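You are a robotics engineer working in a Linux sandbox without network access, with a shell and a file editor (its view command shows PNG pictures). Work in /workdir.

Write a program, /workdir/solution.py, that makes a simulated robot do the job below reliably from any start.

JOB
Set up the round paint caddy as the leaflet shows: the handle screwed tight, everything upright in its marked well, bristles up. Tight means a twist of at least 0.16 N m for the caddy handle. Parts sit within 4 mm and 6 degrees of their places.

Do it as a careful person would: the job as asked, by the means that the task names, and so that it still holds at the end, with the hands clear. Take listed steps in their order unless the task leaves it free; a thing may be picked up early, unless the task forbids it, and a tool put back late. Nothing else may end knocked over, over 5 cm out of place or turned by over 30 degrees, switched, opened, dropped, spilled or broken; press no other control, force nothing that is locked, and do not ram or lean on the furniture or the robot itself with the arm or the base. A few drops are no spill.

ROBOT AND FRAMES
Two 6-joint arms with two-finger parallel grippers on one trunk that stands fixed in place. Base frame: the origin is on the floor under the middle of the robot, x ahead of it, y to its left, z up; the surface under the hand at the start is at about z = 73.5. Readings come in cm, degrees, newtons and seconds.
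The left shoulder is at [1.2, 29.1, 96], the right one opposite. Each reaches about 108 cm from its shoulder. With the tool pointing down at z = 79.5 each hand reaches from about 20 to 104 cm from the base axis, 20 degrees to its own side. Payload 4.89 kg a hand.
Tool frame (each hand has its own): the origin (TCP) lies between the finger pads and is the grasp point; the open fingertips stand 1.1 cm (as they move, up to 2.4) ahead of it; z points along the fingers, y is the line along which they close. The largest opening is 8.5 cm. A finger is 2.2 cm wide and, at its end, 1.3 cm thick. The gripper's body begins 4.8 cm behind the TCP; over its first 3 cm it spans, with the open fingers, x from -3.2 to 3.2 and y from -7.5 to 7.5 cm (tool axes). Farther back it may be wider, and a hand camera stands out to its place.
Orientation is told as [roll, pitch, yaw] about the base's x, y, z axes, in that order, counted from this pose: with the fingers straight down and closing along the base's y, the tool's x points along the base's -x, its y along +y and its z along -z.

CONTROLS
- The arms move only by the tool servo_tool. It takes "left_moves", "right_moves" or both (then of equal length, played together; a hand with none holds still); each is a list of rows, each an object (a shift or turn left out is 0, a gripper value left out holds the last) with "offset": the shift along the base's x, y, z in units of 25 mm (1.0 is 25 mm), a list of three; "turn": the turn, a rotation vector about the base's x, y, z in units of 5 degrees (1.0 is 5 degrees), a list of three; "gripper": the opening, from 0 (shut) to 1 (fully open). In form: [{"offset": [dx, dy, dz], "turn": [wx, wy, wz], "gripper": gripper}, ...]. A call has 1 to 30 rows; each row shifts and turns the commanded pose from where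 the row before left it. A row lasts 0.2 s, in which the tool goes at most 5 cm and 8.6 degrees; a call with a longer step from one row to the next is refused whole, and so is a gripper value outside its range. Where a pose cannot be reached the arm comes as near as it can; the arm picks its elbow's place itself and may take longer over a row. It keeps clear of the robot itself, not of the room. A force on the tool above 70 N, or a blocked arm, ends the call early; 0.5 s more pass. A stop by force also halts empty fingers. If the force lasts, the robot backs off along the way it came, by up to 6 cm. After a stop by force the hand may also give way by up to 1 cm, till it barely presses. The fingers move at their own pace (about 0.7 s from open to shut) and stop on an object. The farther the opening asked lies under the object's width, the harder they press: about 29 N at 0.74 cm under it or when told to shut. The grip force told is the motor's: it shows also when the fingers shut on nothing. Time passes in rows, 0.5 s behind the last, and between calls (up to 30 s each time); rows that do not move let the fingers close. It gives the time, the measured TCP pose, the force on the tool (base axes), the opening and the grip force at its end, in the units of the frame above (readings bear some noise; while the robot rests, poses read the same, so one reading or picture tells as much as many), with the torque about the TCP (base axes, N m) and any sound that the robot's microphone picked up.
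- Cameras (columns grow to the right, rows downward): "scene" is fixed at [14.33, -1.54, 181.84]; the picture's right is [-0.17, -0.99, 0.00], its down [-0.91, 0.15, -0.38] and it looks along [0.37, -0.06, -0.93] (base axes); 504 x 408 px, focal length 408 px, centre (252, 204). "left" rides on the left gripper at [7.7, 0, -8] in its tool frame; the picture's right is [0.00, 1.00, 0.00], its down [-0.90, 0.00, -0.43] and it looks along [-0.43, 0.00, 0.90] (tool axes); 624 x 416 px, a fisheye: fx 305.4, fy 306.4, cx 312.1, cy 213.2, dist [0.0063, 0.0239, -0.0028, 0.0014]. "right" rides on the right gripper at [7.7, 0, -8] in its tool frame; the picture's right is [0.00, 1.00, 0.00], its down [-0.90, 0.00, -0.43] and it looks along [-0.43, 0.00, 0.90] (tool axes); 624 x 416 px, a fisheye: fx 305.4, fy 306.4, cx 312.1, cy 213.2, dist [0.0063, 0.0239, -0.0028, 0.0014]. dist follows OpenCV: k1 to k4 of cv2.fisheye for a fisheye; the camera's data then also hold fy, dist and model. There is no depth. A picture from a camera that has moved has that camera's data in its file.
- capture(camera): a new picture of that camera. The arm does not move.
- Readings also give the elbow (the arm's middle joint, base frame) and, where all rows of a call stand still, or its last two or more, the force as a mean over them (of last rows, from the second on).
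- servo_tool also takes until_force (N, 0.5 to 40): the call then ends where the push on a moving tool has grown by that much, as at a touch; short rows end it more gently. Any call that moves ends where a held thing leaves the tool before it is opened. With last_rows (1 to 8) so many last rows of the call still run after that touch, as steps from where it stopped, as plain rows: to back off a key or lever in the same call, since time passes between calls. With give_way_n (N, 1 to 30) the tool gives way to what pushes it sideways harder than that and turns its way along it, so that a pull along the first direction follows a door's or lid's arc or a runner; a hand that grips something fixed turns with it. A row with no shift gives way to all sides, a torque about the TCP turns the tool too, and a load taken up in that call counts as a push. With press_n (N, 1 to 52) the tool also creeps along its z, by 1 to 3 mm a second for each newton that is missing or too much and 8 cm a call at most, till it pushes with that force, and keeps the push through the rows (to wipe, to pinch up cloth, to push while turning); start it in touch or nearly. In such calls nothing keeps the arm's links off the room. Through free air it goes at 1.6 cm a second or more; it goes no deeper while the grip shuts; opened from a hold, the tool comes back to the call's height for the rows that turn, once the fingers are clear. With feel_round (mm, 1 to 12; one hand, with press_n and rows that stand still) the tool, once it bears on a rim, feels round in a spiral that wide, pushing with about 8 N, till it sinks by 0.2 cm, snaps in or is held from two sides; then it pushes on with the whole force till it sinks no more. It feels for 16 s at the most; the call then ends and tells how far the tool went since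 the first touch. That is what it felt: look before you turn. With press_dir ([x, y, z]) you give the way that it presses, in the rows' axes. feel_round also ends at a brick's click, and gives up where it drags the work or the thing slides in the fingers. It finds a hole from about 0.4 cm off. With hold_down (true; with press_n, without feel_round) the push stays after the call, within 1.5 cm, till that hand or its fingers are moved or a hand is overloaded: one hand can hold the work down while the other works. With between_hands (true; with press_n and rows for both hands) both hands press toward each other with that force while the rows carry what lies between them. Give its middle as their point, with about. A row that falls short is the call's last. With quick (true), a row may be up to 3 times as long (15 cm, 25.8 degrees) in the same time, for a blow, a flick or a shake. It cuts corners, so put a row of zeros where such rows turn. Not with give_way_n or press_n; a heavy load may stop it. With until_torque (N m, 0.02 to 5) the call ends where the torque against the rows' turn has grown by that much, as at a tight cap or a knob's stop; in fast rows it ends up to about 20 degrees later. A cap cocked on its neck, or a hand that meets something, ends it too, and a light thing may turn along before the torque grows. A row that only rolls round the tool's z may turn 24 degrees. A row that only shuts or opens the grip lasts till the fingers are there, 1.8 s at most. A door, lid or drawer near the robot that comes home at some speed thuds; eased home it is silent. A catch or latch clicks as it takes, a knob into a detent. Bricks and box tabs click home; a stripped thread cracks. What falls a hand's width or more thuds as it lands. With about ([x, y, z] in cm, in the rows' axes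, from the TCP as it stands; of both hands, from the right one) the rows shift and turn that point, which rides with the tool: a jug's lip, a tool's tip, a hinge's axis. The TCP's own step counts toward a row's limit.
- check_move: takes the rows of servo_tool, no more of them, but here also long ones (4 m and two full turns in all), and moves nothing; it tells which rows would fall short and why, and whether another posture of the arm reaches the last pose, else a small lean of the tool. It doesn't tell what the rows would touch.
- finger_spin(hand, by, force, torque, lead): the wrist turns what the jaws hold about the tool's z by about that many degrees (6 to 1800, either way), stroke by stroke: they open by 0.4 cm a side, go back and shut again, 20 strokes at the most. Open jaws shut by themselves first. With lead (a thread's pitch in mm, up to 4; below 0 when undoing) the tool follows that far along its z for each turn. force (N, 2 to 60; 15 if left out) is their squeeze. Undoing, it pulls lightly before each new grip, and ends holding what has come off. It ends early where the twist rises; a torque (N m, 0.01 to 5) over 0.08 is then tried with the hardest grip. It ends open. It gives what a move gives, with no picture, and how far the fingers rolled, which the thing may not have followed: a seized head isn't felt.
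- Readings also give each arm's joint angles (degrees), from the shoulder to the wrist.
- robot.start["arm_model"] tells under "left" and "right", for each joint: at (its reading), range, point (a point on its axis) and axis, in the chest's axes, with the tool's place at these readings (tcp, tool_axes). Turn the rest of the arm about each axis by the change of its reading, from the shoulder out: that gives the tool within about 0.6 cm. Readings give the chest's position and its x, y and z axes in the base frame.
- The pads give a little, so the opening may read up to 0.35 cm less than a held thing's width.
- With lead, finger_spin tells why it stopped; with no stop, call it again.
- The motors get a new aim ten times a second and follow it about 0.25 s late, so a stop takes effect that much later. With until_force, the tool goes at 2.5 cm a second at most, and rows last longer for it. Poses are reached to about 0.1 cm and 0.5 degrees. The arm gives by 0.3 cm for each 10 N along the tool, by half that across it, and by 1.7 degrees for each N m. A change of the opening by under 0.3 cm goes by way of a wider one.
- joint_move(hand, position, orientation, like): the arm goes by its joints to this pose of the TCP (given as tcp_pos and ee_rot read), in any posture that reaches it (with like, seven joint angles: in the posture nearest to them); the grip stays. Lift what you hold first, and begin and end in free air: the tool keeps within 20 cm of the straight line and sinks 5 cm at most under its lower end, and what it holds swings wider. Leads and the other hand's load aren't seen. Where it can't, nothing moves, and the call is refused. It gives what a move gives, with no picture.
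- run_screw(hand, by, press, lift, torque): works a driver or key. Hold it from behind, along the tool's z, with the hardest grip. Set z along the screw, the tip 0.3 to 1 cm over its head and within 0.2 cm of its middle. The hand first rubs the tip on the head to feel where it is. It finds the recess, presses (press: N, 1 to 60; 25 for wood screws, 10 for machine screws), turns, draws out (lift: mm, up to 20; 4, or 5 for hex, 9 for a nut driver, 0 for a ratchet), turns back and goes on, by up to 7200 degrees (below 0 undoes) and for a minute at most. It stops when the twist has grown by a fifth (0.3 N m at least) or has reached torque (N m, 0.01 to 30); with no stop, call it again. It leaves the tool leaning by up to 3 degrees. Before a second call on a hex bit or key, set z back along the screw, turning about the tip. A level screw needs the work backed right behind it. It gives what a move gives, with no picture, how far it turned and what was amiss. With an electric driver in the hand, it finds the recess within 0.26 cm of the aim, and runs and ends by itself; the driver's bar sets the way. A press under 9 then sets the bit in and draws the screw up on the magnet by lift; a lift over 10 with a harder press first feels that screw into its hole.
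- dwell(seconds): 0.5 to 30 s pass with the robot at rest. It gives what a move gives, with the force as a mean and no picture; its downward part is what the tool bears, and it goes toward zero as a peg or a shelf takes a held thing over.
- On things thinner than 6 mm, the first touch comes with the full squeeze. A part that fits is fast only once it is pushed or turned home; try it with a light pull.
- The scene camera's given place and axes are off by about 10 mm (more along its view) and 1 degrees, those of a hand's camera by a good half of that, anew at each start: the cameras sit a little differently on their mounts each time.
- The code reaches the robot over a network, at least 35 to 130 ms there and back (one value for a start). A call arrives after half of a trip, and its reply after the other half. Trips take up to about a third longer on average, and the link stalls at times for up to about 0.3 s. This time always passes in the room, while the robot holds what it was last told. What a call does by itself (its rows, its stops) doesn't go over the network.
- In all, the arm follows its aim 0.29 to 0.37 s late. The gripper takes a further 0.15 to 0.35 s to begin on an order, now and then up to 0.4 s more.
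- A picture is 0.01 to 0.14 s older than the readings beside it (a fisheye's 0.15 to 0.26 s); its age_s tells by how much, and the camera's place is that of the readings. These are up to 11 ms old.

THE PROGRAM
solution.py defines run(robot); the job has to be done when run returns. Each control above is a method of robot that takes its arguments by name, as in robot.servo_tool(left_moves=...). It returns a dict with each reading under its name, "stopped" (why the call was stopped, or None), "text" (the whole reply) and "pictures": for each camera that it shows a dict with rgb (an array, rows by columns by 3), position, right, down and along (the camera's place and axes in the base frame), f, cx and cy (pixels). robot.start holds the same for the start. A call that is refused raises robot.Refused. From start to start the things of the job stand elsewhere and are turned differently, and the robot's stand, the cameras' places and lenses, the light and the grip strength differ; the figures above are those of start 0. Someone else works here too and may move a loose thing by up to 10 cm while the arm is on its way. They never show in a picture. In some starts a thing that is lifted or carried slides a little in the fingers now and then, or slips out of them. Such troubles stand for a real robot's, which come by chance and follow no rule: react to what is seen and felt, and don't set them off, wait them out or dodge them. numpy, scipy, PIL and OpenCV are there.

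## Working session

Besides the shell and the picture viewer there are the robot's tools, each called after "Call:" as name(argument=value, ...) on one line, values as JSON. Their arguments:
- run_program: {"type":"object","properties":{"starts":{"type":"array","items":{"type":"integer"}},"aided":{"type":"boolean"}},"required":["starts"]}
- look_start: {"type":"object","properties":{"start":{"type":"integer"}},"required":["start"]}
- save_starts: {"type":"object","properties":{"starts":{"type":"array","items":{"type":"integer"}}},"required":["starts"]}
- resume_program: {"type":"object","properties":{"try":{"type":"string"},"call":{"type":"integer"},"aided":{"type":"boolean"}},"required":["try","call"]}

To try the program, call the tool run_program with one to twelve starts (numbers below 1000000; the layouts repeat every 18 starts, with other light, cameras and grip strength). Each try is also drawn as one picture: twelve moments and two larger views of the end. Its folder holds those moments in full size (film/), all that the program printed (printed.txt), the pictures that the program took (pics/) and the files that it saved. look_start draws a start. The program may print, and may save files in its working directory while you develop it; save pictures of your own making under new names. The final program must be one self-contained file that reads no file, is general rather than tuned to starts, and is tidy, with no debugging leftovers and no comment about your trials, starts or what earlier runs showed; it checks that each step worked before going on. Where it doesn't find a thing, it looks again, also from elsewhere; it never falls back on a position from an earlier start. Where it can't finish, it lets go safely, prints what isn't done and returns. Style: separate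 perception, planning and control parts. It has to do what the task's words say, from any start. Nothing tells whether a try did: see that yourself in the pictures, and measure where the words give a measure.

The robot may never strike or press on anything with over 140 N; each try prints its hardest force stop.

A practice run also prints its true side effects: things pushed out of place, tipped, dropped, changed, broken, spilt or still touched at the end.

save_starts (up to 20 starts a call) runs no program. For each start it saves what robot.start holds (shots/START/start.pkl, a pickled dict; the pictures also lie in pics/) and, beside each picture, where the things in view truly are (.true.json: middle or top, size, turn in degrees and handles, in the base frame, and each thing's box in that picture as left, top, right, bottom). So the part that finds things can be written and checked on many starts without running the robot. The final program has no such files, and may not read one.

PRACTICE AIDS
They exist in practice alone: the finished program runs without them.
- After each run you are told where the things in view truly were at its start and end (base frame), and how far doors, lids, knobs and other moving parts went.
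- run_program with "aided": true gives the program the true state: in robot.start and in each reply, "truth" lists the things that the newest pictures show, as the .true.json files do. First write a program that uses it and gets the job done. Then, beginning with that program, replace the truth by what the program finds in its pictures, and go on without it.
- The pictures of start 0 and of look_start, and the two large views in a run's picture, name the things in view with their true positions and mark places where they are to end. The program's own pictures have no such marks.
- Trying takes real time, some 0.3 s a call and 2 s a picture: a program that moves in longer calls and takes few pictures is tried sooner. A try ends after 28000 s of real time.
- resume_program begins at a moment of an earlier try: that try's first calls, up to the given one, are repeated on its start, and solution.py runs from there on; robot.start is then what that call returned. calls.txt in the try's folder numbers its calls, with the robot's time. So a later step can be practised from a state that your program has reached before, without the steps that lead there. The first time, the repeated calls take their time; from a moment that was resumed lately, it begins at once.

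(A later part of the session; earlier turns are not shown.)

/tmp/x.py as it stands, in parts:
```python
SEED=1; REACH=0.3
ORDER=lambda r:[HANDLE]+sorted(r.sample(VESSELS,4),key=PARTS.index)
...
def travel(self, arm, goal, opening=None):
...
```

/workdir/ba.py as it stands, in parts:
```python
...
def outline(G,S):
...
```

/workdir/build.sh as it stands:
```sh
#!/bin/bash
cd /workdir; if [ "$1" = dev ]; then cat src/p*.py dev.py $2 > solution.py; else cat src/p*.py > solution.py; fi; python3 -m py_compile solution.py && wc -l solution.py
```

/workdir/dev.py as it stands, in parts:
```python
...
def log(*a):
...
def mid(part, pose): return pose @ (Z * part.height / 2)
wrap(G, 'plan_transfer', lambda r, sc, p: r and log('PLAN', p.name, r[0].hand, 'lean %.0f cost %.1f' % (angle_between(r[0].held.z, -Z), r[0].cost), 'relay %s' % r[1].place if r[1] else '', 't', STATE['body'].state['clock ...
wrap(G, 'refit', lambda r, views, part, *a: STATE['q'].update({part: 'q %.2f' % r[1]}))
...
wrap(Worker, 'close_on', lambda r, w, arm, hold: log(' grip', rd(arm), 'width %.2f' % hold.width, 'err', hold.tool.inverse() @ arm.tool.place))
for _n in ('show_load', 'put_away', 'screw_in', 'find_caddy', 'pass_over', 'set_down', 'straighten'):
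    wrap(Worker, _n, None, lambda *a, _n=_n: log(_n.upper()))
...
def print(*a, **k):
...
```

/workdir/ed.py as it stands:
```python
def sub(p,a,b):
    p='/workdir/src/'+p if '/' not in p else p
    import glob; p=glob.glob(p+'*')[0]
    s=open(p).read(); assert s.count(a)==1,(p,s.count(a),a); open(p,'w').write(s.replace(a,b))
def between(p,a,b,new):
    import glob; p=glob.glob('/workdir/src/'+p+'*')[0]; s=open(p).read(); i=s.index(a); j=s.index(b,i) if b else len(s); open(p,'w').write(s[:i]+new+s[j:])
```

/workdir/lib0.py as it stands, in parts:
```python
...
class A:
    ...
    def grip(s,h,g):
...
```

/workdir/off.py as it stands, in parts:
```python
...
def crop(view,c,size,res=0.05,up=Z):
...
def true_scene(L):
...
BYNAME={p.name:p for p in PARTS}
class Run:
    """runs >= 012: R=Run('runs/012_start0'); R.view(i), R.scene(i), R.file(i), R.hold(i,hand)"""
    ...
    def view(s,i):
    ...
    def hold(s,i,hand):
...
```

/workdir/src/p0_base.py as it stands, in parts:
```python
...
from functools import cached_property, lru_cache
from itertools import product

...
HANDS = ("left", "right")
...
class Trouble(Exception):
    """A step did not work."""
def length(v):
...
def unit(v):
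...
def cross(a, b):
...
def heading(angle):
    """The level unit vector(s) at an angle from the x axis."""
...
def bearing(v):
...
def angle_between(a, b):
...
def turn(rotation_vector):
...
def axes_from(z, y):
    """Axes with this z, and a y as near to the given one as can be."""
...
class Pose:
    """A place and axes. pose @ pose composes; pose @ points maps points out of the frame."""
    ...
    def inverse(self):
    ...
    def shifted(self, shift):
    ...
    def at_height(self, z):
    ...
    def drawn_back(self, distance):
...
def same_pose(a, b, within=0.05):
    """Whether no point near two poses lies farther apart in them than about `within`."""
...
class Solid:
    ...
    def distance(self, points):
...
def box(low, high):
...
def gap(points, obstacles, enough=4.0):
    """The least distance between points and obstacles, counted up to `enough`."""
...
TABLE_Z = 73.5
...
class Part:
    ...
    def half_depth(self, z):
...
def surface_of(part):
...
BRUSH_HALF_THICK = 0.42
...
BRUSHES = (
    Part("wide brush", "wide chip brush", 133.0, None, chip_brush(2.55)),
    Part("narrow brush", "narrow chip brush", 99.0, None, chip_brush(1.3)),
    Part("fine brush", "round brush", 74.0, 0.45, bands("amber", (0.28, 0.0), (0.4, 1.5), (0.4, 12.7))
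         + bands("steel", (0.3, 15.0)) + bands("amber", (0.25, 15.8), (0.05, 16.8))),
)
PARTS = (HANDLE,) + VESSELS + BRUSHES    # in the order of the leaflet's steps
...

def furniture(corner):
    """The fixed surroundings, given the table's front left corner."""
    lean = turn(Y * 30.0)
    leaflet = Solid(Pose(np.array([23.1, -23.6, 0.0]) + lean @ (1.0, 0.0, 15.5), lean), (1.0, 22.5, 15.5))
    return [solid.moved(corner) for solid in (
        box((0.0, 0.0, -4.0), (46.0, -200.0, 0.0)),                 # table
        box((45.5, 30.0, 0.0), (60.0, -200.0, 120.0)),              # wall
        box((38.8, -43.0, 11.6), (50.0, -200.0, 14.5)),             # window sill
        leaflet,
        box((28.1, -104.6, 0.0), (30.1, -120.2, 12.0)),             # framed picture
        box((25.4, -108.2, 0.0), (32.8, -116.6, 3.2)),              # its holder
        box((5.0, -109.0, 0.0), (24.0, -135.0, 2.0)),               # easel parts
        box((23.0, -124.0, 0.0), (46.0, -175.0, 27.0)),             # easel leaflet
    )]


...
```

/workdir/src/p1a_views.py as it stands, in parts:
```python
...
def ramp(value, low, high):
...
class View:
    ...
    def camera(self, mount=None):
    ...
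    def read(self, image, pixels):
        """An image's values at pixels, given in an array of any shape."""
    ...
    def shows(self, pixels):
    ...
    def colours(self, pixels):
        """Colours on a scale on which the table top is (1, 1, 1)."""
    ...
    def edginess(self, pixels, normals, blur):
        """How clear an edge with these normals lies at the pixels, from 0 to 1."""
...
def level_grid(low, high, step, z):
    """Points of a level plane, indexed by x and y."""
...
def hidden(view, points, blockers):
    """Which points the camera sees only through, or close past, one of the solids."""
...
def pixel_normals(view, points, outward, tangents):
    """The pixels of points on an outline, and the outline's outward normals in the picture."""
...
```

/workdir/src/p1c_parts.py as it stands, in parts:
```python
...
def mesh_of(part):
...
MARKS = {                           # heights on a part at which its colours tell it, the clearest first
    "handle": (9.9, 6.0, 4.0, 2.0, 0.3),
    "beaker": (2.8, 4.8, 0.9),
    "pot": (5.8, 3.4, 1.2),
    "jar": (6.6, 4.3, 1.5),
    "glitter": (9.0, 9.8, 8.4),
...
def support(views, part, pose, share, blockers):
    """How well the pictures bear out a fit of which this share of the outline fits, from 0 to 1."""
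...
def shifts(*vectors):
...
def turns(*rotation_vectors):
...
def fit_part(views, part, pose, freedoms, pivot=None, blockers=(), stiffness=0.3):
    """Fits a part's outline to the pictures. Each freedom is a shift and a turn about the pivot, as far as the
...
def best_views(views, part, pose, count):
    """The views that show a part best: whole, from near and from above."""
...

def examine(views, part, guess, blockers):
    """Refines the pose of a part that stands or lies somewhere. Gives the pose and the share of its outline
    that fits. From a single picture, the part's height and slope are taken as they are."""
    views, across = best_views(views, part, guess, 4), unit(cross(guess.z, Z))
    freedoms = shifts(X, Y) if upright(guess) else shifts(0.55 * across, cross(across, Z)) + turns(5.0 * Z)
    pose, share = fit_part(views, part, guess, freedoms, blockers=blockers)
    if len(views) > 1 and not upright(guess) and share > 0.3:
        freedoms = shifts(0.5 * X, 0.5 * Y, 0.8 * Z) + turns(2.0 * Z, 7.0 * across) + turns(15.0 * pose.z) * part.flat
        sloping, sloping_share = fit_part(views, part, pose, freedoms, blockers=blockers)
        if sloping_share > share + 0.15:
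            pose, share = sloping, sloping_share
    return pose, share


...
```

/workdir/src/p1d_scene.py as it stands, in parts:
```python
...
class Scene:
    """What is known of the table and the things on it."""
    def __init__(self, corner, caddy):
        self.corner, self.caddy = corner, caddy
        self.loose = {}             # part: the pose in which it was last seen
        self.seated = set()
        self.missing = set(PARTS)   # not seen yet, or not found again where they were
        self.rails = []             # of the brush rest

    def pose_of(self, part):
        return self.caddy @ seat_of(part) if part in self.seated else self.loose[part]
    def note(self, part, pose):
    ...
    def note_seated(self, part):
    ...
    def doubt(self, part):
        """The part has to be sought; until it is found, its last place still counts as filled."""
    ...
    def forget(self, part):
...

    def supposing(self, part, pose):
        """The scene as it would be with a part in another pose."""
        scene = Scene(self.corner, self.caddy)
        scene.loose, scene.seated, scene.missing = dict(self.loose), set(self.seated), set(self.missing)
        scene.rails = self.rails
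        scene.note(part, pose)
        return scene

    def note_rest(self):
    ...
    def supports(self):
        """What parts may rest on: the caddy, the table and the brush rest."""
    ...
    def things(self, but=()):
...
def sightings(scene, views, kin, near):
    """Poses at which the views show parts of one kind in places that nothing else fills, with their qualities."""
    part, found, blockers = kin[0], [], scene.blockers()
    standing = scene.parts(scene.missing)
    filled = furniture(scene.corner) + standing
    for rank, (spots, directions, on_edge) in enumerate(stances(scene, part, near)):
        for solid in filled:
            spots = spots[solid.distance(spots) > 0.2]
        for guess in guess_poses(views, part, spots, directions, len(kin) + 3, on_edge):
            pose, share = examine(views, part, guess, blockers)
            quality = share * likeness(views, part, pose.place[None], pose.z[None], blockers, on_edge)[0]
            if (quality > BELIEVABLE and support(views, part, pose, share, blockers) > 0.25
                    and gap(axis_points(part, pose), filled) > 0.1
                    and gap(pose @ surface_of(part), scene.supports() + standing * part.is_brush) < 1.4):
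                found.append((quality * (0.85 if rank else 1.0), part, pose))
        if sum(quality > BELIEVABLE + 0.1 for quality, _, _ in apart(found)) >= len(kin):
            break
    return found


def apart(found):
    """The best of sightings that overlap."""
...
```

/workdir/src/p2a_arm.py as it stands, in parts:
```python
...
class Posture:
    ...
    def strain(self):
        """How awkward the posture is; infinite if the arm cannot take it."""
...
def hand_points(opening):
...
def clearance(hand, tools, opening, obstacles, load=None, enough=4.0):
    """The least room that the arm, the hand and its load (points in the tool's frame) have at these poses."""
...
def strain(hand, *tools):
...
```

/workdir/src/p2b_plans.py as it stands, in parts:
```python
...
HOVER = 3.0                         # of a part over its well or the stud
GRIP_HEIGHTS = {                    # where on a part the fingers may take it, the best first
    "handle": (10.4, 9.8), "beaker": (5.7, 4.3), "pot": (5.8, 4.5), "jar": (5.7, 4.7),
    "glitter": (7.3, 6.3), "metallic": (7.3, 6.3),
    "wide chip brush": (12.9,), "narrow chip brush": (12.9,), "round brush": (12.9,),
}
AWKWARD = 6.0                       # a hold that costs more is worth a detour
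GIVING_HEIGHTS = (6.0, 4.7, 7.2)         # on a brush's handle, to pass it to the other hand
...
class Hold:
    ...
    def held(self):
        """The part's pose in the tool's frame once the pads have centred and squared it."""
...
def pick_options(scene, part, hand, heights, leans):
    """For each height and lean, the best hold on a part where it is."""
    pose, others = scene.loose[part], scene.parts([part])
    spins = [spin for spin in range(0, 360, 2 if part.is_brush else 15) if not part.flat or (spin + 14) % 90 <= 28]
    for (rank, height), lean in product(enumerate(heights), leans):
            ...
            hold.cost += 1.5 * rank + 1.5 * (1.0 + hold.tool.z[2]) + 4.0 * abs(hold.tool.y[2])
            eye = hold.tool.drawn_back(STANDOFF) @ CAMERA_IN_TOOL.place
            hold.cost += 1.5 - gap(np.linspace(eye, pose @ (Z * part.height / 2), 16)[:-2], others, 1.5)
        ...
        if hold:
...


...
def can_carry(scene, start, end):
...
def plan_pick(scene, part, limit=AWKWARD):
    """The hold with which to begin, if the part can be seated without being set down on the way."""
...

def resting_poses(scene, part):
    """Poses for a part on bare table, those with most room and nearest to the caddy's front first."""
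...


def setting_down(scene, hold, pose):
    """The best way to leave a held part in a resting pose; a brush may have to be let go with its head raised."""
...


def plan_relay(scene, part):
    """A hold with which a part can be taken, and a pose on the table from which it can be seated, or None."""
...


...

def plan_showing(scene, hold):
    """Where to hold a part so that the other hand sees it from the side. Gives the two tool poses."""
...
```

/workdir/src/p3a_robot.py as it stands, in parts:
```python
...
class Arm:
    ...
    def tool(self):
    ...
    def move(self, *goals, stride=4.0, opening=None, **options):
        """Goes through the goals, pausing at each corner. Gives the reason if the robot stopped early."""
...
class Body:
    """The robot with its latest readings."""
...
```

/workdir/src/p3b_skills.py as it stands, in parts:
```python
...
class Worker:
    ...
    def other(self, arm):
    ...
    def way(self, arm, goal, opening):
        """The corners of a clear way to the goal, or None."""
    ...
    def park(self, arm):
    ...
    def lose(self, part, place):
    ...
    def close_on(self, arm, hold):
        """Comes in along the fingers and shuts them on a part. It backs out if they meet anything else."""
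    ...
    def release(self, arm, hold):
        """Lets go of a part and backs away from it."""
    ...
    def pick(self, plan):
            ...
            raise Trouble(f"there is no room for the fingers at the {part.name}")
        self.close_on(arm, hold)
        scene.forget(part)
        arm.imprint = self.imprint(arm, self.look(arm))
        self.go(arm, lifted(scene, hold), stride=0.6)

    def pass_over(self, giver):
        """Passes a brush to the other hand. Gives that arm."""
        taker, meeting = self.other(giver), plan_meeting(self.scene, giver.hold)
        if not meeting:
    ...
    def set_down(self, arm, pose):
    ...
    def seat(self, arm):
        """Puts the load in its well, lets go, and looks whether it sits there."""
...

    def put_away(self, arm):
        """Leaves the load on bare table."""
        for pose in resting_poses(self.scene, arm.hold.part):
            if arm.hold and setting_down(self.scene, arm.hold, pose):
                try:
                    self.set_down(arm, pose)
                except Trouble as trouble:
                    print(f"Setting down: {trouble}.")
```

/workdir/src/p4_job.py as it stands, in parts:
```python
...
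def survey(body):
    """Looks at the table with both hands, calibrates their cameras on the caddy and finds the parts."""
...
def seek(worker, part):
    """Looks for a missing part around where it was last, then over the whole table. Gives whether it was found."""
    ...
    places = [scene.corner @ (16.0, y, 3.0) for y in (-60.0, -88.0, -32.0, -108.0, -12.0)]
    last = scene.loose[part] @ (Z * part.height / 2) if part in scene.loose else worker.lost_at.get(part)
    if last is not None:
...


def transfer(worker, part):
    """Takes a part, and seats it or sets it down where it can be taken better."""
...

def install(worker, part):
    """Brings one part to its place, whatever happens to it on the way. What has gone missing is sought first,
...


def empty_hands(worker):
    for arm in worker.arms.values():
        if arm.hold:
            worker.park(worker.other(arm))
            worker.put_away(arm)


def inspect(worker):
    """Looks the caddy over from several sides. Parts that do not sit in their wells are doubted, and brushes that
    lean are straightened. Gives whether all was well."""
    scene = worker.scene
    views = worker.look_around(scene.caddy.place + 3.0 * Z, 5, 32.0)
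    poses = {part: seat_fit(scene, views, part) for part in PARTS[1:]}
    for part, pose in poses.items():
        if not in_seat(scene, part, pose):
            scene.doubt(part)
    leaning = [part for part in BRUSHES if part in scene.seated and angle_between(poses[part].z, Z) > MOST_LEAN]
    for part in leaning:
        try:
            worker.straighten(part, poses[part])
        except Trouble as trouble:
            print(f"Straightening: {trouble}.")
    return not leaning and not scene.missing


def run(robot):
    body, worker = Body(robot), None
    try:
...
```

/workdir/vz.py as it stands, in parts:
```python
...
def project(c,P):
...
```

View /workdir/v/a.png

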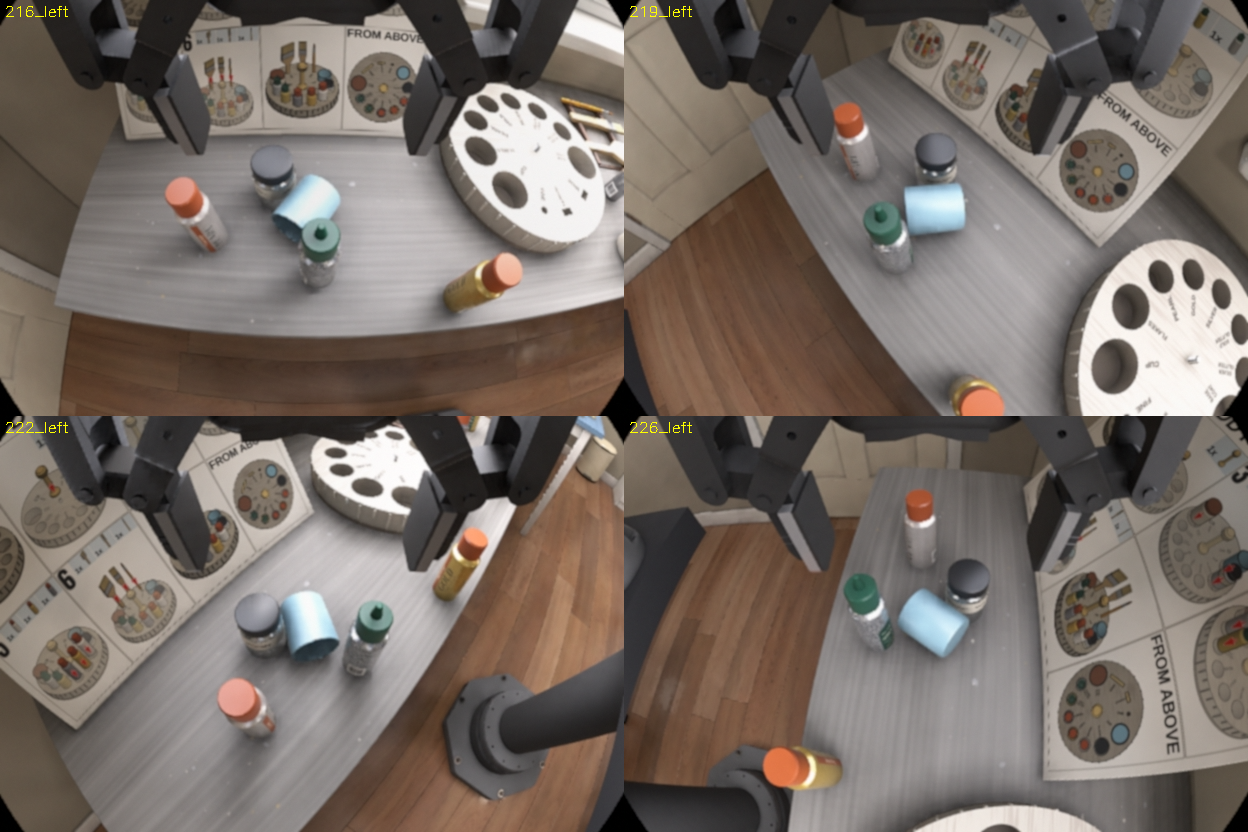

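```bash
cd /workdir; export OMP_NUM_THREADS=1 OPENBLAS_NUM_THREADS=1; python3 - <<'E'
from ed import *
sub('p0_','from itertools import product','from itertools import combinations, product')
sub('p1d','''    def supposing(self, part, pose):
        """The scene as it would be with a part in another pose."""
        scene = Scene(self.corner, self.caddy)
        scene.loose, scene.seated, scene.missing = dict(self.loose), set(self.seated), set(self.missing)
        scene.rails = self.rails
        scene.note(part, pose)
        return scene
''','''    def without(self, parts):
        """The scene as it would be with these parts taken away."""
        scene = Scene(self.corner, self.caddy)
        scene.loose, scene.seated, scene.missing = dict(self.loose), set(self.seated), set(self.missing)
        scene.rails = self.rails
        for part in parts:
            scene.forget(part)
        return scene

    def supposing(self, part, pose):
        """The scene as it would be with a part in another pose."""
        scene = self.without([part])
        scene.note(part, pose)
        return scene

    def middle(self, part):
        return self.pose_of(part) @ (Z * part.height / 2)
''')
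between('p2b','def resting_poses','def setting_down','''def resting_poses(scene, part, clear_of=None):
    """Poses for a part on bare table, those with most room and nearest to the caddy's front first.
    They keep well away from the place `clear_of`."""
    others = scene.things([part]) + scene.supports()[:1] + scene.rails
    spots = scene.corner @ level_grid((6.0, -100.0), (32.0, -6.0), 2.0, 0.0).reshape(-1, 3)
    if clear_of is not None:
        spots = spots[length(spots - clear_of) > 18.0]
    room = np.min([solid.distance(spots + Z) for solid in others], axis=0)
    merit = 3.0 * np.minimum(room, 11.0) - length(spots - scene.caddy.place + 10.0 * X)
    chosen = []
    for spot in (spots[index] for index in np.argsort(-merit) if room[index] > part.radius + 2.5):
        if len(chosen) < 12 and all(length(spot - other) > 7.0 for other in chosen):
            chosen.append(spot)
            poses = [Pose(spot)] if not part.is_brush else [
                Pose(spot + Z * BRUSH_HALF_THICK - axis * part.height / 2, axes_from(axis, cross(axis, Z)))
                for axis in (-Y, Y)]
            yield from (pose for pose in poses if gap(pose @ surface_of(part), others) > 2.5)


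''')
between('p2b','def plan_relay','def plan_showing','''def relay_picks(scene, part):
    """All the ways to take a part that is to be set down again, the best first."""
    heights = GIVING_HEIGHTS[:2] + GRIP_HEIGHTS[part.kind] if part.is_brush else GRIP_HEIGHTS[part.kind]
    picks = [pick for hand in HANDS for pick in pick_options(scene, part, hand, heights, range(0, 91, 15))]
    return sorted(picks, key=lambda pick: pick.cost + angle_between(pick.held.z, -Z) / 30.0 * (not part.is_brush))


def plan_relay(scene, part, clear_of=None):
    """A hold with which a part can be taken, and a pose on the table from which it can be seated, or None."""
    picks = relay_picks(scene, part)[:12]
    for pose in resting_poses(scene, part, clear_of) if picks else ():
        for pick in picks:
            place = setting_down(scene, pick, pose)
            if place and can_carry(scene, pick, place):
                if clear_of is not None or plan_pick(scene.supposing(part, pose), part):
                    return pick, pose
                break
    return None


def plan_clearing(scene, part):
    """The move of a neighbour that stands in the way of a part, or None."""
    middle = scene.middle(part)
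    distances = {other: length(scene.middle(other) - middle) for other in set(scene.loose) - scene.missing - {part}}
    neighbours = sorted((other for other in distances if distances[other] < 22.0), key=distances.get)[:4]
    for group in (group for count in (1, 2, 3, 4) for group in combinations(neighbours, count)):
        cleared = scene.without(group)
        if plan_pick(cleared, part) or plan_relay(cleared, part):
            return next(filter(None, (plan_relay(scene, other, middle) for other in group)), None)
    return None


def plan_transfer(scene, part):
    """The next move toward seating a part: a hold on it or on a neighbour, and the pose to leave that in, or None
    for its seat. Gives None if there is no such move."""
    def straight(limit):
        pick = plan_pick(scene, part, limit)
        return pick and (pick, None)

    return straight(AWKWARD) or plan_relay(scene, part) or straight(100.0) or plan_clearing(scene, part)


''')
E
cat > mc.py <<'E'
"""planner Monte Carlo: mc.py mode n seed"""
exec(open('/workdir/off.py').read())
import time
mode,n,seed=sys.argv[1],int(sys.argv[2]),int(sys.argv[3])
def case(k):
    rng=np.random.default_rng(k)
    while True:
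        L=int(rng.integers(18)); sc=true_scene(L); i=int(rng.integers(0,9) if mode in('lie','shift') else rng.integers(9,12)); part=PARTS[i]
        for p in PARTS[:i]: sc.note_seated(p)
        m=sc.middle(part)
        if mode in('shift','bshift'):
            pose=sc.loose[part].shifted(heading(rng.uniform(0,360))*rng.uniform(3,10))
        else:
            c=m+(sc.caddy.place-m)*rng.uniform(0,1)**2+heading(rng.uniform(0,360))*rng.uniform(0,12); a=heading(rng.uniform(0,360))
            c[2]=TABLE_Z+(float(part.half_depth(8.4)) if part.is_brush else part.radius)+0.02; pose=Pose(c-a*part.height/2,axes_from(a,cross(a,Z)))
        loc=sc.middle(part)*0+pose@(Z*part.height/2)-sc.corner.place
        if loc[0]>2.5 and loc[1]<-2.5 and gap(pose@surface_of(part),sc.things([part])+sc.supports()[:1]+sc.rails*(mode!='bshift'))>0: break
    sc.note(part,pose); return L,sc,part
if __name__=='__main__':
  bad=0
  for k in range(seed,seed+n):
    L,sc,part=case(k); t=time.process_time(); steps=[]; loc=(sc.middle(part)-sc.corner.place).round(); b=round(bearing(sc.loose[part].z))
    for _ in range(6):
        r=plan_transfer(sc,part)
        if not r: steps.append('FAIL'); bad+=1; break
        pick,rest=r; steps.append(('' if pick.part is part else 'clear:'+pick.part.name+' ')+pick.hand[0]+'%.0f/%.1f'%(angle_between(pick.held.z,-Z),pick.cost))
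        if not rest: break
        sc.note(pick.part,rest)
    if len(steps)>1+(mode=='lie') or steps[-1]=='FAIL' or time.process_time()-t>8 or len(sys.argv)>4: print(k,'L',L,part.name,loc[:2],b,steps,'%.0fs'%(time.process_time()-t),flush=True)
  print(mode,'bad',bad,'of',n)
E
(timeout 550 python3 mc.py lie 40 0 v > /tmp/m1.txt 2>&1 &  timeout 550 python3 mc.py blie 30 0 v > /tmp/m2.txt 2>&1; wait); cat /tmp/m1.txt /tmp/m2.txt
```

```text
0 L 15 silver glitter [  9. -43.] -67 ['l90/1.8', 'r0/0.5'] 2s
1 L 15 pearl metallic [  4. -31.] 109 ['l30/3.2'] 0s
2 L 15 flake pot [ 13. -25.] -144 ['l90/1.8', 'l15/1.0'] 1s
3 L 8 base coat jar [  3. -73.] -94 ['r30/4.5'] 0s
4 L 13 silver metallic [ 16. -81.] -141 ['r45/2.9', 'r0/0.5'] 2s
5 L 5 base coat jar [ 10. -80.] 0 ['r60/2.6'] 0s
6 L 8 gold glitter [ 12. -91.] -5 ['r60/1.1'] 0s
7 L 5 gold metallic [ 14. -40.] 168 ['r30/3.5'] 0s
8 L 0 base coat jar [  5. -78.] 172 ['l60/2.1', 'r15/1.0'] 2s
9 L 13 gold glitter [  33. -102.] -6 ['r90/5.3', 'l0/0.5'] 2s
10 L 4 gold metallic [  9. -31.] -62 ['l60/1.4'] 0s
11 L 2 mixing beaker [ 13. -35.] 53 ['l45/1.7'] 0s
12 L 5 gold glitter [ 10. -94.] 68 ['l75/8.2', 'r0/0.5'] 1s
13 L 12 flake pot [ 16. -44.] -163 ['clear:gold metallic r0/0.5', 'r60/6.9', 'r0/0.6'] 3s
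14 L 10 gold metallic [  9. -43.] 27 ['l60/1.2'] 0s
15 L 16 gold metallic [  3. -48.] -72 ['l75/4.3', 'l0/0.5'] 2s
16 L 9 silver glitter [ 11. -39.] -136 ['clear:gold metallic l0/0.5', 'l30/3.5'] 1s
17 L 13 gold metallic [ 15. -27.] 77 ['l30/2.5'] 0s
18 L 14 mixing beaker [ 10. -35.] -162 ['clear:pearl metallic r0/0.6', 'r30/6.9', 'r0/0.6'] 4s
19 L 4 caddy handle [ 16. -86.] -80 ['r60/9.0', 'r0/0.5'] 1s
20 L 9 silver glitter [  5. -37.] 19 ['l90/0.7', 'l0/0.8'] 2s
21 L 5 gold metallic [ 12. -43.] -133 ['l60/9.5', 'l0/0.5'] 2s
22 L 2 silver glitter [  8. -15.] 78 ['l30/2.1'] 0s
23 L 11 gold metallic [  9. -20.] 169 ['r60/10.4', 'r0/0.5'] 2s
24 L 5 pearl metallic [  6. -41.] -71 ['l60/1.7'] 0s
25 L 9 mixing beaker [  8. -23.] 1 ['clear:pearl metallic l0/0.6', 'l60/0.8', 'l15/1.1'] 3s
26 L 15 gold glitter [ 16. -87.] -67 ['r60/4.3'] 0s
27 L 0 pearl metallic [ 15. -37.] -25 ['l60/3.4'] 0s
28 L 1 silver metallic [  5. -89.] -23 ['r45/1.5', 'l0/0.5'] 2s
29 L 8 silver metallic [  4. -91.] -86 ['r30/2.7', 'l0/0.5'] 2s
30 L 3 gold metallic [ 16. -24.] -147 ['l30/3.4'] 0s
31 L 9 silver metallic [  7. -97.] -116 ['r60/2.0', 'r0/0.5'] 2s
32 L 15 mixing beaker [ 15. -40.] -113 ['clear:gold metallic r15/1.7', 'clear:silver glitter r0/0.5', 'r45/5.1'] 4s
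33 L 2 base coat jar [  9. -81.] -24 ['r90/2.4', 'r0/0.6'] 2s
34 L 7 silver glitter [ 12. -28.] -168 ['l30/3.8'] 0s
35 L 12 gold metallic [  8. -48.] 0 ['l75/6.2', 'l0/0.5'] 2s
36 L 8 gold glitter [ 18. -90.] 51 ['FAIL'] 1s
37 L 2 pearl metallic [ 19. -42.] 115 ['l75/5.8', 'r0/0.5'] 1s
38 L 4 gold glitter [   4. -106.] -24 ['r90/3.6', 'r0/0.5'] 1s
39 L 7 gold metallic [  6. -32.] -120 ['l30/3.1'] 0s
lie bad 1 of 40
0 L 0 narrow brush [ 35. -77.] 166 ['FAIL'] 1s
1 L 1 fine brush [ 30. -76.] -11 ['r90/6.4'] 1s
2 L 8 narrow brush [ 18. -88.] 158 ['r90/4.2'] 0s
3 L 5 narrow brush [ 31. -73.] 41 ['r90/6.9'] 0s
4 L 6 fine brush [ 23. -78.] -6 ['l90/6.4'] 1s
5 L 3 fine brush [ 32. -68.] -117 ['FAIL'] 1s
6 L 13 fine brush [ 36. -79.] 156 ['FAIL'] 1s
7 L 8 wide brush [ 23. -90.] 13 ['r90/2.9'] 0s
8 L 0 fine brush [ 29. -82.] 6 ['FAIL'] 2s
9 L 15 fine brush [ 17. -78.] 32 ['r90/3.0', 'l90/3.4'] 2s
10 L 13 fine brush [ 33. -89.] -175 ['FAIL'] 1s
11 L 6 fine brush [ 17. -77.] -162 ['l90/10.5', 'l90/3.1'] 3s
12 L 13 fine brush [ 34. -76.] -20 ['FAIL'] 39s
13 L 12 wide brush [ 23. -86.] -163 ['l90/3.9'] 0s
14 L 3 narrow brush [ 23. -77.] -154 ['r90/10.6'] 0s
15 L 16 fine brush [ 28. -78.] -20 ['l90/3.1'] 1s
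16 L 4 fine brush [ 34. -75.] -136 ['FAIL'] 1s
17 L 8 narrow brush [ 21. -91.] 6 ['r90/4.4'] 0s
18 L 8 wide brush [ 17. -81.] -130 ['r90/4.7'] 0s
19 L 9 fine brush [ 29. -81.] 179 ['FAIL'] 1s
20 L 6 wide brush [ 33. -88.] 162 ['FAIL'] 1s
21 L 6 fine brush [ 40. -77.] 123 ['FAIL'] 2s
22 L 2 fine brush [ 27. -85.] 173 ['FAIL'] 1s
23 L 11 fine brush [ 36. -76.] 169 ['FAIL'] 2s
24 L 5 narrow brush [ 26. -85.] 20 ['r90/2.9'] 0s
25 L 16 wide brush [ 18. -87.] 9 ['FAIL'] 2s
26 L 16 fine brush [ 22. -79.] -175 ['l90/6.1'] 1s
27 L 13 wide brush [ 18. -88.] -159 ['r90/4.3'] 0s
28 L 12 narrow brush [ 24. -87.] 6 ['FAIL'] 1s
29 L 14 narrow brush [ 35. -84.] -174 ['FAIL'] 0s
blie bad 15 of 30
```

```bash
cd /workdir; export OMP_NUM_THREADS=1 OPENBLAS_NUM_THREADS=1; cat > /tmp/a.py <<'E'
import sys; sys.argv=['','blie','1','0']; __name__='x'; exec(open('/workdir/mc.py').read())
for k in (0,5,6,8,10,12,16,19,20,21,22,23,25,28,29):
    L,sc,part=case(k); p=sc.loose[part]
    picks=relay_picks(sc,part); cl=sc.without([q for q in BRUSHES if q is not part]); p2=relay_picks(cl,part); cl.rails=[]; p3=relay_picks(cl,part)
    print(k,L,part.name,'corner',sc.corner.place[:2],'mid',sc.middle(part)[:2],'b %.0f'%bearing(p.z),'picks',len(picks),len(p2),len(p3),'rest',len(list(resting_poses(sc,part))),[(h.hand[0],round(angle_between(h.held.z,-Z)),round(h.cost,1),sum(bool(setting_down(sc,h,q)) for q in resting_poses(sc,part))) for h in picks[:4]])
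E
python3 /tmp/a.py
```

```text
0 0 narrow brush corner [40.33 55.85] mid [ 75.54 -21.18] b 166 picks 0 0 0 rest 16 []
5 3 fine brush corner [55.4 60.8] mid [87.19 -7.57] b -117 picks 0 0 0 rest 16 []
6 13 fine brush corner [55.53 55.81] mid [ 91.36 -23.3 ] b 156 picks 0 0 0 rest 16 []
8 0 fine brush corner [40.33 55.85] mid [ 69.43 -26.31] b 6 picks 0 0 5 rest 16 []
10 13 fine brush corner [55.53 55.81] mid [ 88.98 -33.55] b -175 picks 0 0 0 rest 16 []
12 13 fine brush corner [55.53 55.81] mid [ 89.63 -19.74] b -20 picks 2 2 2 rest 16 [('r', 90, np.float64(3.0), 16), ('r', 90, np.float64(4.9), 16)]
16 4 fine brush corner [60.43 50.97] mid [ 94.81 -23.54] b -136 picks 0 0 0 rest 16 []
19 9 fine brush corner [60.32 60.9 ] mid [ 89.28 -19.61] b 179 picks 0 0 0 rest 20 []
20 6 wide brush corner [45.26 65.72] mid [ 78.51 -22.55] b 162 picks 0 0 0 rest 18 []
21 6 fine brush corner [45.26 65.72] mid [ 85.06 -10.85] b 123 picks 0 0 0 rest 16 []
22 2 fine brush corner [55.19 60.82] mid [ 82.38 -24.36] b 173 picks 0 0 0 rest 16 []
23 11 fine brush corner [40.4  65.79] mid [ 76.43 -10.4 ] b 169 picks 0 0 0 rest 20 []
25 16 wide brush corner [45.29 65.91] mid [ 63.4 -21.3] b 9 picks 0 0 6 rest 18 []
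28 12 narrow brush corner [45.43 70.67] mid [ 69.64 -16.61] b 6 picks 0 0 6 rest 16 []
29 14 narrow brush corner [55.4 60.8] mid [ 90.48 -23.27] b -174 picks 0 0 0 rest 16 []
```

```bash
cd /workdir; export OMP_NUM_THREADS=1 OPENBLAS_NUM_THREADS=1; python3 - <<'E'
from ed import *
sub('./mc.py',"            c[2]=TABLE_Z+","            if part.is_brush: c=np.array([sc.corner.place[0]+rng.uniform(5,22),sc.caddy.place[1]+rng.choice([-1,1])*rng.uniform(14,34),0])\n            c[2]=TABLE_Z+")
sub('./mc.py',"len(steps)>1+(mode=='lie')","len(steps)>1+(mode!='shift')")
E
(timeout 570 python3 mc.py shift 250 0 > /tmp/m1.txt 2>&1 &  (timeout 280 python3 mc.py blie 40 0 ;timeout 280 python3 mc.py bshift 60 0) > /tmp/m2.txt 2>&1; wait); cat /tmp/m1.txt /tmp/m2.txt
```

```text
98 L 6 silver metallic [ 39. -71.] 0 ['r60/4.2', 'r0/0.5'] 3s
104 L 3 mixing beaker [ 11. -29.] 0 ['l0/3.7', 'r0/0.6'] 3s
143 L 16 base coat jar [ 42. -69.] 0 ['FAIL'] 1s
174 L 6 silver metallic [ 42. -77.] 0 ['FAIL'] 8s
shift bad 2 of 250
blie bad 0 of 40
7 L 17 narrow brush [ 38. -93.] -106 ['FAIL'] 1s
28 L 11 fine brush [ 41. -91.] -87 ['FAIL'] 3s
31 L 9 fine brush [ 44. -88.] -96 ['FAIL'] 2s
44 L 1 fine brush [ 40. -78.] -92 ['FAIL'] 3s
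46 L 9 fine brush [ 42. -89.] -96 ['FAIL'] 2s
50 L 14 fine brush [ 40. -92.] -90 ['FAIL'] 2s
59 L 14 narrow brush [ 34. -89.] -90 ['FAIL'] 2s
bshift bad 7 of 60
```

```bash
cd /workdir; export OMP_NUM_THREADS=1 OPENBLAS_NUM_THREADS=1; cat > /tmp/a.py <<'E'
exec(open('/workdir/off.py').read())
rows=[]
for run,ids,s in (('018_start10',(25,26,27,28,29),29),('018_start11',(31,32,33,34,35),38),('018_start12',(49,50,51,52,55),56),('018_start10',(30,31,32,34,36),None),('018_start12',(0,2,3,46,47),47)):
    R=Run('runs/'+run); part=BYNAME['mixing beaker']; row=[]
    for i in ids:
        v=R.view(i); sc=R.scene(s or i)
        c=sc.middle(part) if part in sc.loose or part in sc.seated else R.hold(i,'left').pose@(Z*2.8)
        row.append(crop(v,c,(12,12),0.05))
    rows.append(np.hstack(row))
cv2.imwrite('v/a.png',np.vstack(rows)[...,::-1])
E
python3 /tmp/a.py
```

```text
(no output)
```

View /workdir/v/a.png

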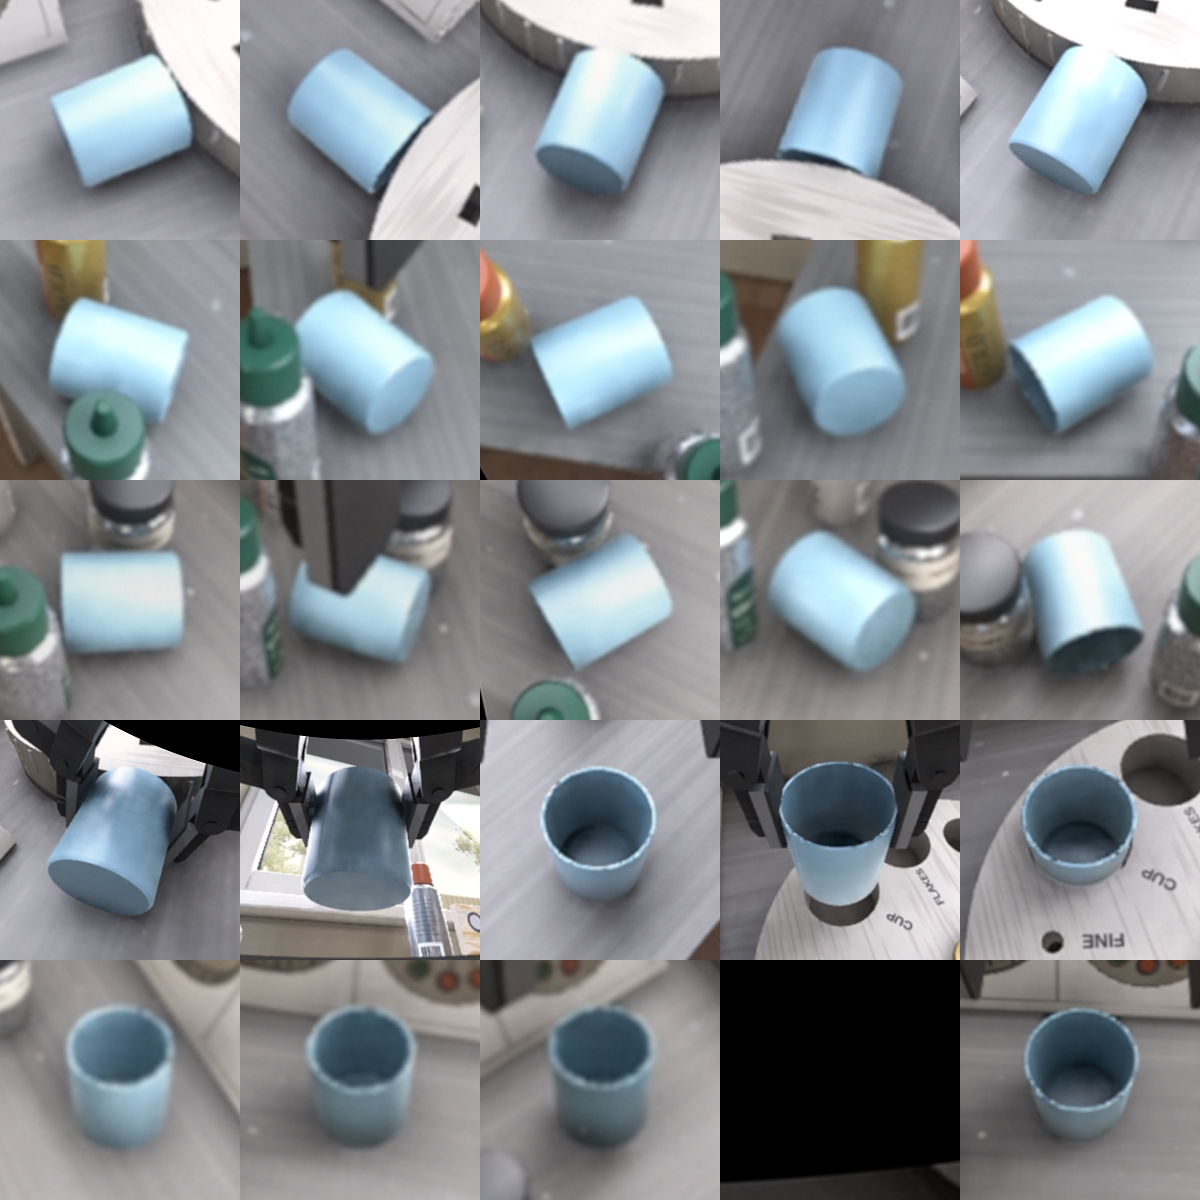

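```bash
cd /workdir; export OMP_NUM_THREADS=1 OPENBLAS_NUM_THREADS=1; python3 - <<'E'
from ed import *
sub('p1c','''def examine(views''','''def outline_strength(views, part, pose):
    """How clearly the pictures show edges along a part's outline, from 0 to 1."""
    strengths = []
    for view in views:
        local, tangents, outward = mesh_of(part).outline(pose.inverse() @ view.camera().place)
        pixels, normals = pixel_normals(view, pose @ local, outward @ pose.axes.T, tangents @ pose.axes.T)
        strengths.extend(view.edginess(pixels, normals, 3.0)[view.shows(pixels)])
    return sum(strengths) / max(len(strengths), 60)


def aligned(views, part, guess, blockers):
    """A better guess for a vessel on its side. Its colours tell little of its direction; its outline does."""
    pivot, views = guess @ (Z * MARKS[part.kind][0]), best_views(views, part, guess, 3)
    turned = [Pose(pivot, turn(Z * angle)) @ guess.shifted(-pivot) for angle in range(0, 360, 12)]
    turned.sort(key=lambda pose: -outline_strength(views, part, pose))
    fits = [fit_part(views, part, pose, shifts(1.2 * X, 1.2 * Y) + turns(10.0 * Z), blockers=blockers)
            for pose in [guess] + turned[:3]]
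    return max(fits, key=lambda fit: support(views, part, *fit, blockers))[0]


def mouth_first(views, part, pose, blockers):
    """A lying beaker's pose, end for end if need be: its mouth is the end that looks dark."""
    evidence, disc = 0.0, heading(np.arange(0, 360, 30.0)) * 0.4 * part.radius
    for view, (z, sign) in product(views, ((part.height, 1.0), (0.0, -1.0))):
        points = pose @ (disc + Z * z)
        pixels, facing = view.project(points), sign * unit(view.camera().place - points) @ pose.z
        seen = view.shows(pixels) & ~hidden(view, points, blockers) & (facing > 0.15)
        darkness = ramp(view.colours(pixels).mean(axis=1), 0.9, 0.6) - 0.5
        evidence += sign * (seen * facing * darkness).sum()
    return pose if evidence >= 0.0 else pose @ Pose(Z * part.height, turn(Y * 180.0))


def examine(views''')
sub('p1d','''    filled = furniture(scene.corner) + standing
''','''    filled = furniture(scene.corner, clutter=part.is_brush) + standing
''')
sub('p1d','''            pose, share = examine(views, part, guess, blockers)
            quality = share *''','''            if rank == 1 and not part.is_brush:
                guess = aligned(views, part, guess, blockers)
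            pose, share = examine(views, part, guess, blockers)
            if rank and part.kind == "beaker":
                pose = mouth_first(views, part, pose, blockers)
            quality = share *''')
sub('p0_','''def furniture(corner):
    """The fixed surroundings, given the table's front left corner."""''','''def furniture(corner, clutter=True):
    """The surroundings, given the table's front left corner. Among the clutter, a part may come to lie."""''')
sub('p0_','''        box((5.0, -109.0, 0.0), (24.0, -135.0, 2.0)),               # easel parts
        box((23.0, -124.0, 0.0), (46.0, -175.0, 27.0)),             # easel leaflet
    )]''','''        box((23.0, -124.0, 0.0), (46.0, -175.0, 27.0)),             # easel leaflet
        box((5.0, -109.0, 0.0), (24.0, -135.0, 2.0)),               # the clutter: parts of an easel
    )[:None if clutter else -1]]''')
E
cat > /tmp/a.py <<'E'
exec(open('/workdir/off.py').read())
import time
for run,name,starts in (('018_start12','gold glitter',(91,95,99,103,107,119)),('018_start10','gold glitter',(39,)),('018_start10','mixing beaker',(25,)),('018_start11','mixing beaker',(31,35,39,43)),('018_start12','mixing beaker',(49,53,57))):
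  R=Run('runs/'+run); part=BYNAME[name]
  for s in starts:
    V=[R.view(i) for i in range(s,s+4)]; sc=R.scene(s); sc.forget(part); sc.missing={part}; t=time.time()
    tr=next(q for q in R.V[s+3]['truth'] if all(w in q['name'] for w in name.split())) if any(name.split()[-1] in q['name'] for q in R.V[s+3]['truth']) else {}
    F=apart(sightings(sc,V,[part],None)); print(run,name,s,[('%.2f'%q,p@(Z*part.height/2),p.z) for q,_,p in F],tr.get('centre'),tr.get('yaw'),'%.1fs'%(time.time()-t))
E
python3 /tmp/a.py
```

```text
018_start12 gold glitter 91 [('0.56', array([ 64.15, -34.8 ,  75.18]), array([-0., -1.,  0.]))] [64.2, -34.8, 75.2] 179.0 2.0s
018_start12 gold glitter 95 [('0.53', array([ 64.17, -34.83,  75.18]), array([-0., -1.,  0.]))] [64.2, -34.8, 75.2] 179.0 2.3s
018_start12 gold glitter 99 [('0.57', array([ 64.2 , -34.75,  75.18]), array([-0.02, -1.  ,  0.  ]))] [64.2, -34.8, 75.2] 179.0 2.3s
018_start12 gold glitter 103 [] [64.2, -34.8, 75.2] 179.0 1.7s
018_start12 gold glitter 107 [] [64.2, -34.8, 75.2] 179.0 2.1s
018_start12 gold glitter 119 [('0.50', array([ 64.17, -34.82,  75.18]), array([-0., -1.,  0.]))] [64.2, -34.8, 75.2] 179.0 2.1s
018_start10 gold glitter 39 [('0.60', array([ 49.79, -38.6 ,  75.18]), array([-0.51, -0.86,  0.  ]))] [49.8, -38.7, 75.2] 149.0 2.4s
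018_start10 mixing beaker 25 [('0.45', array([63.09, 20.64, 75.97]), array([-0.05,  1.  ,  0.  ]))] [63.1, 20.6, 76.0] -175.0 2.2s
018_start11 mixing beaker 31 [('0.46', array([45.69, 33.43, 75.97]), array([-0.54,  0.84,  0.  ]))] [45.7, 33.3, 76.0] -147.0 2.6s
018_start11 mixing beaker 35 [] [45.7, 33.3, 76.0] -147.0 3.6s
018_start11 mixing beaker 39 [('0.40', array([45.67, 33.42, 75.97]), array([-0.54,  0.84,  0.  ]))] [45.7, 33.3, 76.0] -147.0 2.8s
018_start11 mixing beaker 43 [('0.44', array([45.68, 33.43, 75.97]), array([-0.55,  0.84,  0.  ]))] [45.7, 33.3, 76.0] -147.0 3.6s
018_start12 mixing beaker 49 [('0.52', array([58.1 , 39.63, 75.97]), array([-0.84,  0.55,  0.  ]))] [58.1, 39.7, 75.9] 56.0 2.4s
018_start12 mixing beaker 53 [('0.56', array([58.09, 39.67, 75.97]), array([-0.84,  0.55,  0.  ]))] [58.1, 39.7, 75.9] 56.0 2.2s
018_start12 mixing beaker 57 [('0.58', array([58.09, 39.67, 75.97]), array([-0.84,  0.54,  0.  ]))] [58.1, 39.7, 75.9] 56.0 2.1s
```

```bash
cd /workdir; export OMP_NUM_THREADS=1 OPENBLAS_NUM_THREADS=1; python3 - <<'E'
from ed import *
between('p3b','    def put_away',None,'''    def put_away(self, arm):
        """Leaves the load on bare table."""
        self.park(self.other(arm))
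        for pose in resting_poses(self.scene, arm.hold.part):
            if arm.hold and setting_down(self.scene, arm.hold, pose):
                try:
                    self.set_down(arm, pose)
                except Trouble as trouble:
                    print(f"Setting down: {trouble}.")
        if arm.hold:
            self.let_down(arm)

    def let_down(self, arm):
        """Lowers a load that cannot be set down properly onto bare table, turned as it is, and lets go at the touch."""
        hold, turned = arm.hold, Pose(axes=arm.aim.axes)
        middle = turned @ hold.held @ (Z * hold.part.height / 2)
        lowest = (turned @ np.vstack([hold.load, hand_points(round(hold.opening, 1))]))[:, 2].min()
        for pose in resting_poses(self.scene, hold.part):
            spot = pose @ (Z * hold.part.height / 2)
            above = turned.shifted(spot - middle).at_height(TABLE_Z + HOVER - lowest)
            if self.way(arm, above, hold.opening):
                self.travel(arm, above)
                arm.move(above.shifted(-Z * (HOVER + 0.2)), stride=0.15, until_force=3.0)
                self.lose(hold.part, spot)
                return self.release(arm, hold)
        raise Trouble(f"there is no safe place to leave the {hold.part.name}")
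''')
sub('p3b','''        self.close_on(arm, hold)
        scene.forget(part)
''','''        try:
            self.close_on(arm, hold)
        except Trouble:
            scene.doubt(part)
            scene.failed_picks.append(hold.tool)
            raise
        scene.forget(part)
''')
sub('p1d','''        self.rails = []             # of the brush rest
''','''        self.rails = []             # of the brush rest
        self.failed_picks = []      # tool poses at which the fingers did not get hold
''')
sub('p1d',"        scene.rails = self.rails\n","        scene.rails, scene.failed_picks = self.rails, self.failed_picks\n")
sub('p2b','''            eye = hold.tool.drawn_back''','''            hold.cost += sum(1.5 * same_pose(hold.tool, failed, 2.0) for failed in scene.failed_picks)
            eye = hold.tool.drawn_back''')
between('p4_','def install','def inspect','''def empty_hands(worker):
    for arm in worker.arms.values():
        if arm.hold:
            worker.put_away(arm)


def install(worker, part):
    """Brings one part to its place, whatever happens to it on the way. What has gone missing is sought first,
    since it may stand in the hand's way."""
    scene, not_found = worker.scene, set()
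    for _ in range(24):
        if part in scene.seated or part in not_found:
            break
        try:
            empty_hands(worker)
            lost = [other for other in PARTS if other in scene.missing - not_found]
            if not lost:
                transfer(worker, part)
            elif not seek(worker, lost[0]):
                not_found.add(lost[0])
        except Trouble as trouble:
            print(f"Trying again: {trouble}.")
    if part not in scene.seated:
        raise Trouble(f"the {part.name} {'cannot be found' if part in not_found else 'cannot be put in its place'}")


''')
sub('p4_',"scene.loose[part] @ (Z * part.height / 2) if part in scene.loose","scene.middle(part) if part in scene.loose")
sub('./dev.py',"r and log('PLAN', p.name, r[0].hand,","r and log('PLAN', p.name, '' if r[0].part is p else 'CLEAR ' + r[0].part.name, r[0].hand,")
sub('./dev.py',"'set_down', 'straighten'","'set_down', 'straighten', 'let_down'")
E
cat > lie.py <<'E'

# practice only: lays parts on their sides, then has them found and seated
import random
def lay_down(w, part, rng):
    sc = w.scene
    pick = relay_picks(sc, part)[0]; w.pick(pick); arm = w.arms[pick.hand]; hold = arm.hold
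    poses = list(resting_poses(sc, part)); rng.shuffle(poses)
    for pose in poses:
        for _ in range(12):
            if pose.place[0] - sc.corner.place[0] < 9: continue
            tilt = turn(heading(rng.choice([90, 270]) + rng.uniform(-50, 50)) * (55 if not part.is_brush else 0.01))
            t = Pose(axes=tilt @ turn(Z * rng.uniform(-90, 90)) @ arm.aim.axes)
            low = (t @ np.vstack([hold.load, hand_points(round(hold.opening + 2, 1))]))[:, 2].min(); m = t @ hold.held @ (Z * part.height / 2)
            above = t.shifted(pose @ (Z * part.height / 2) - m).at_height(TABLE_Z + HOVER - low)
            if strain(arm.hand, above, above.drawn_back(7)) < 4 and clearance(arm.hand, [above, above.drawn_back(7)], 8.0, sc.things() + sc.supports(), hold.load) > 2.5 and w.way(arm, above, hold.opening):
                w.travel(arm, above); arm.move(above.shifted(-Z * (HOVER - 0.3)), stride=0.3, until_force=3.0)
                w.lose(part, pose.place); arm.grip(min(8.5, hold.opening + 2)); w.release(arm, hold); log('LAID', part.name, pose.place); return
    log('NOT LAID')
def _run(robot):
    rng = random.Random(int(robot.start['left_tcp_pos'][0] * 100) + SEED); STATE['limit'] = 3000
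    w = survey(Body(robot))
    for p in ORDER(rng):
        try: lay_down(w, p, rng)
        except Trouble as t: log('lay trouble', t)
        try: install(w, p); log('RESULT ok', p.name)
        except Trouble as t:
            log('RESULT FAIL', p.name, t, tr(p)); print('FAIL', p.name, t); empty_hands(w)
            if p in w.scene.missing: w.scene.forget(p)
    for a in w.arms.values(): w.park(a)
E
(echo "SEED=1; ORDER=lambda r:[HANDLE,VESSELS[r.choice([0,1,1])],VESSELS[r.choice([2,3,4])],VESSELS[r.choice([5,6,7])],r.choice(BRUSHES)]"; cat lie.py) > /tmp/x.py; ./build.sh dev /tmp/x.py
```

```text
2390 solution.py
```

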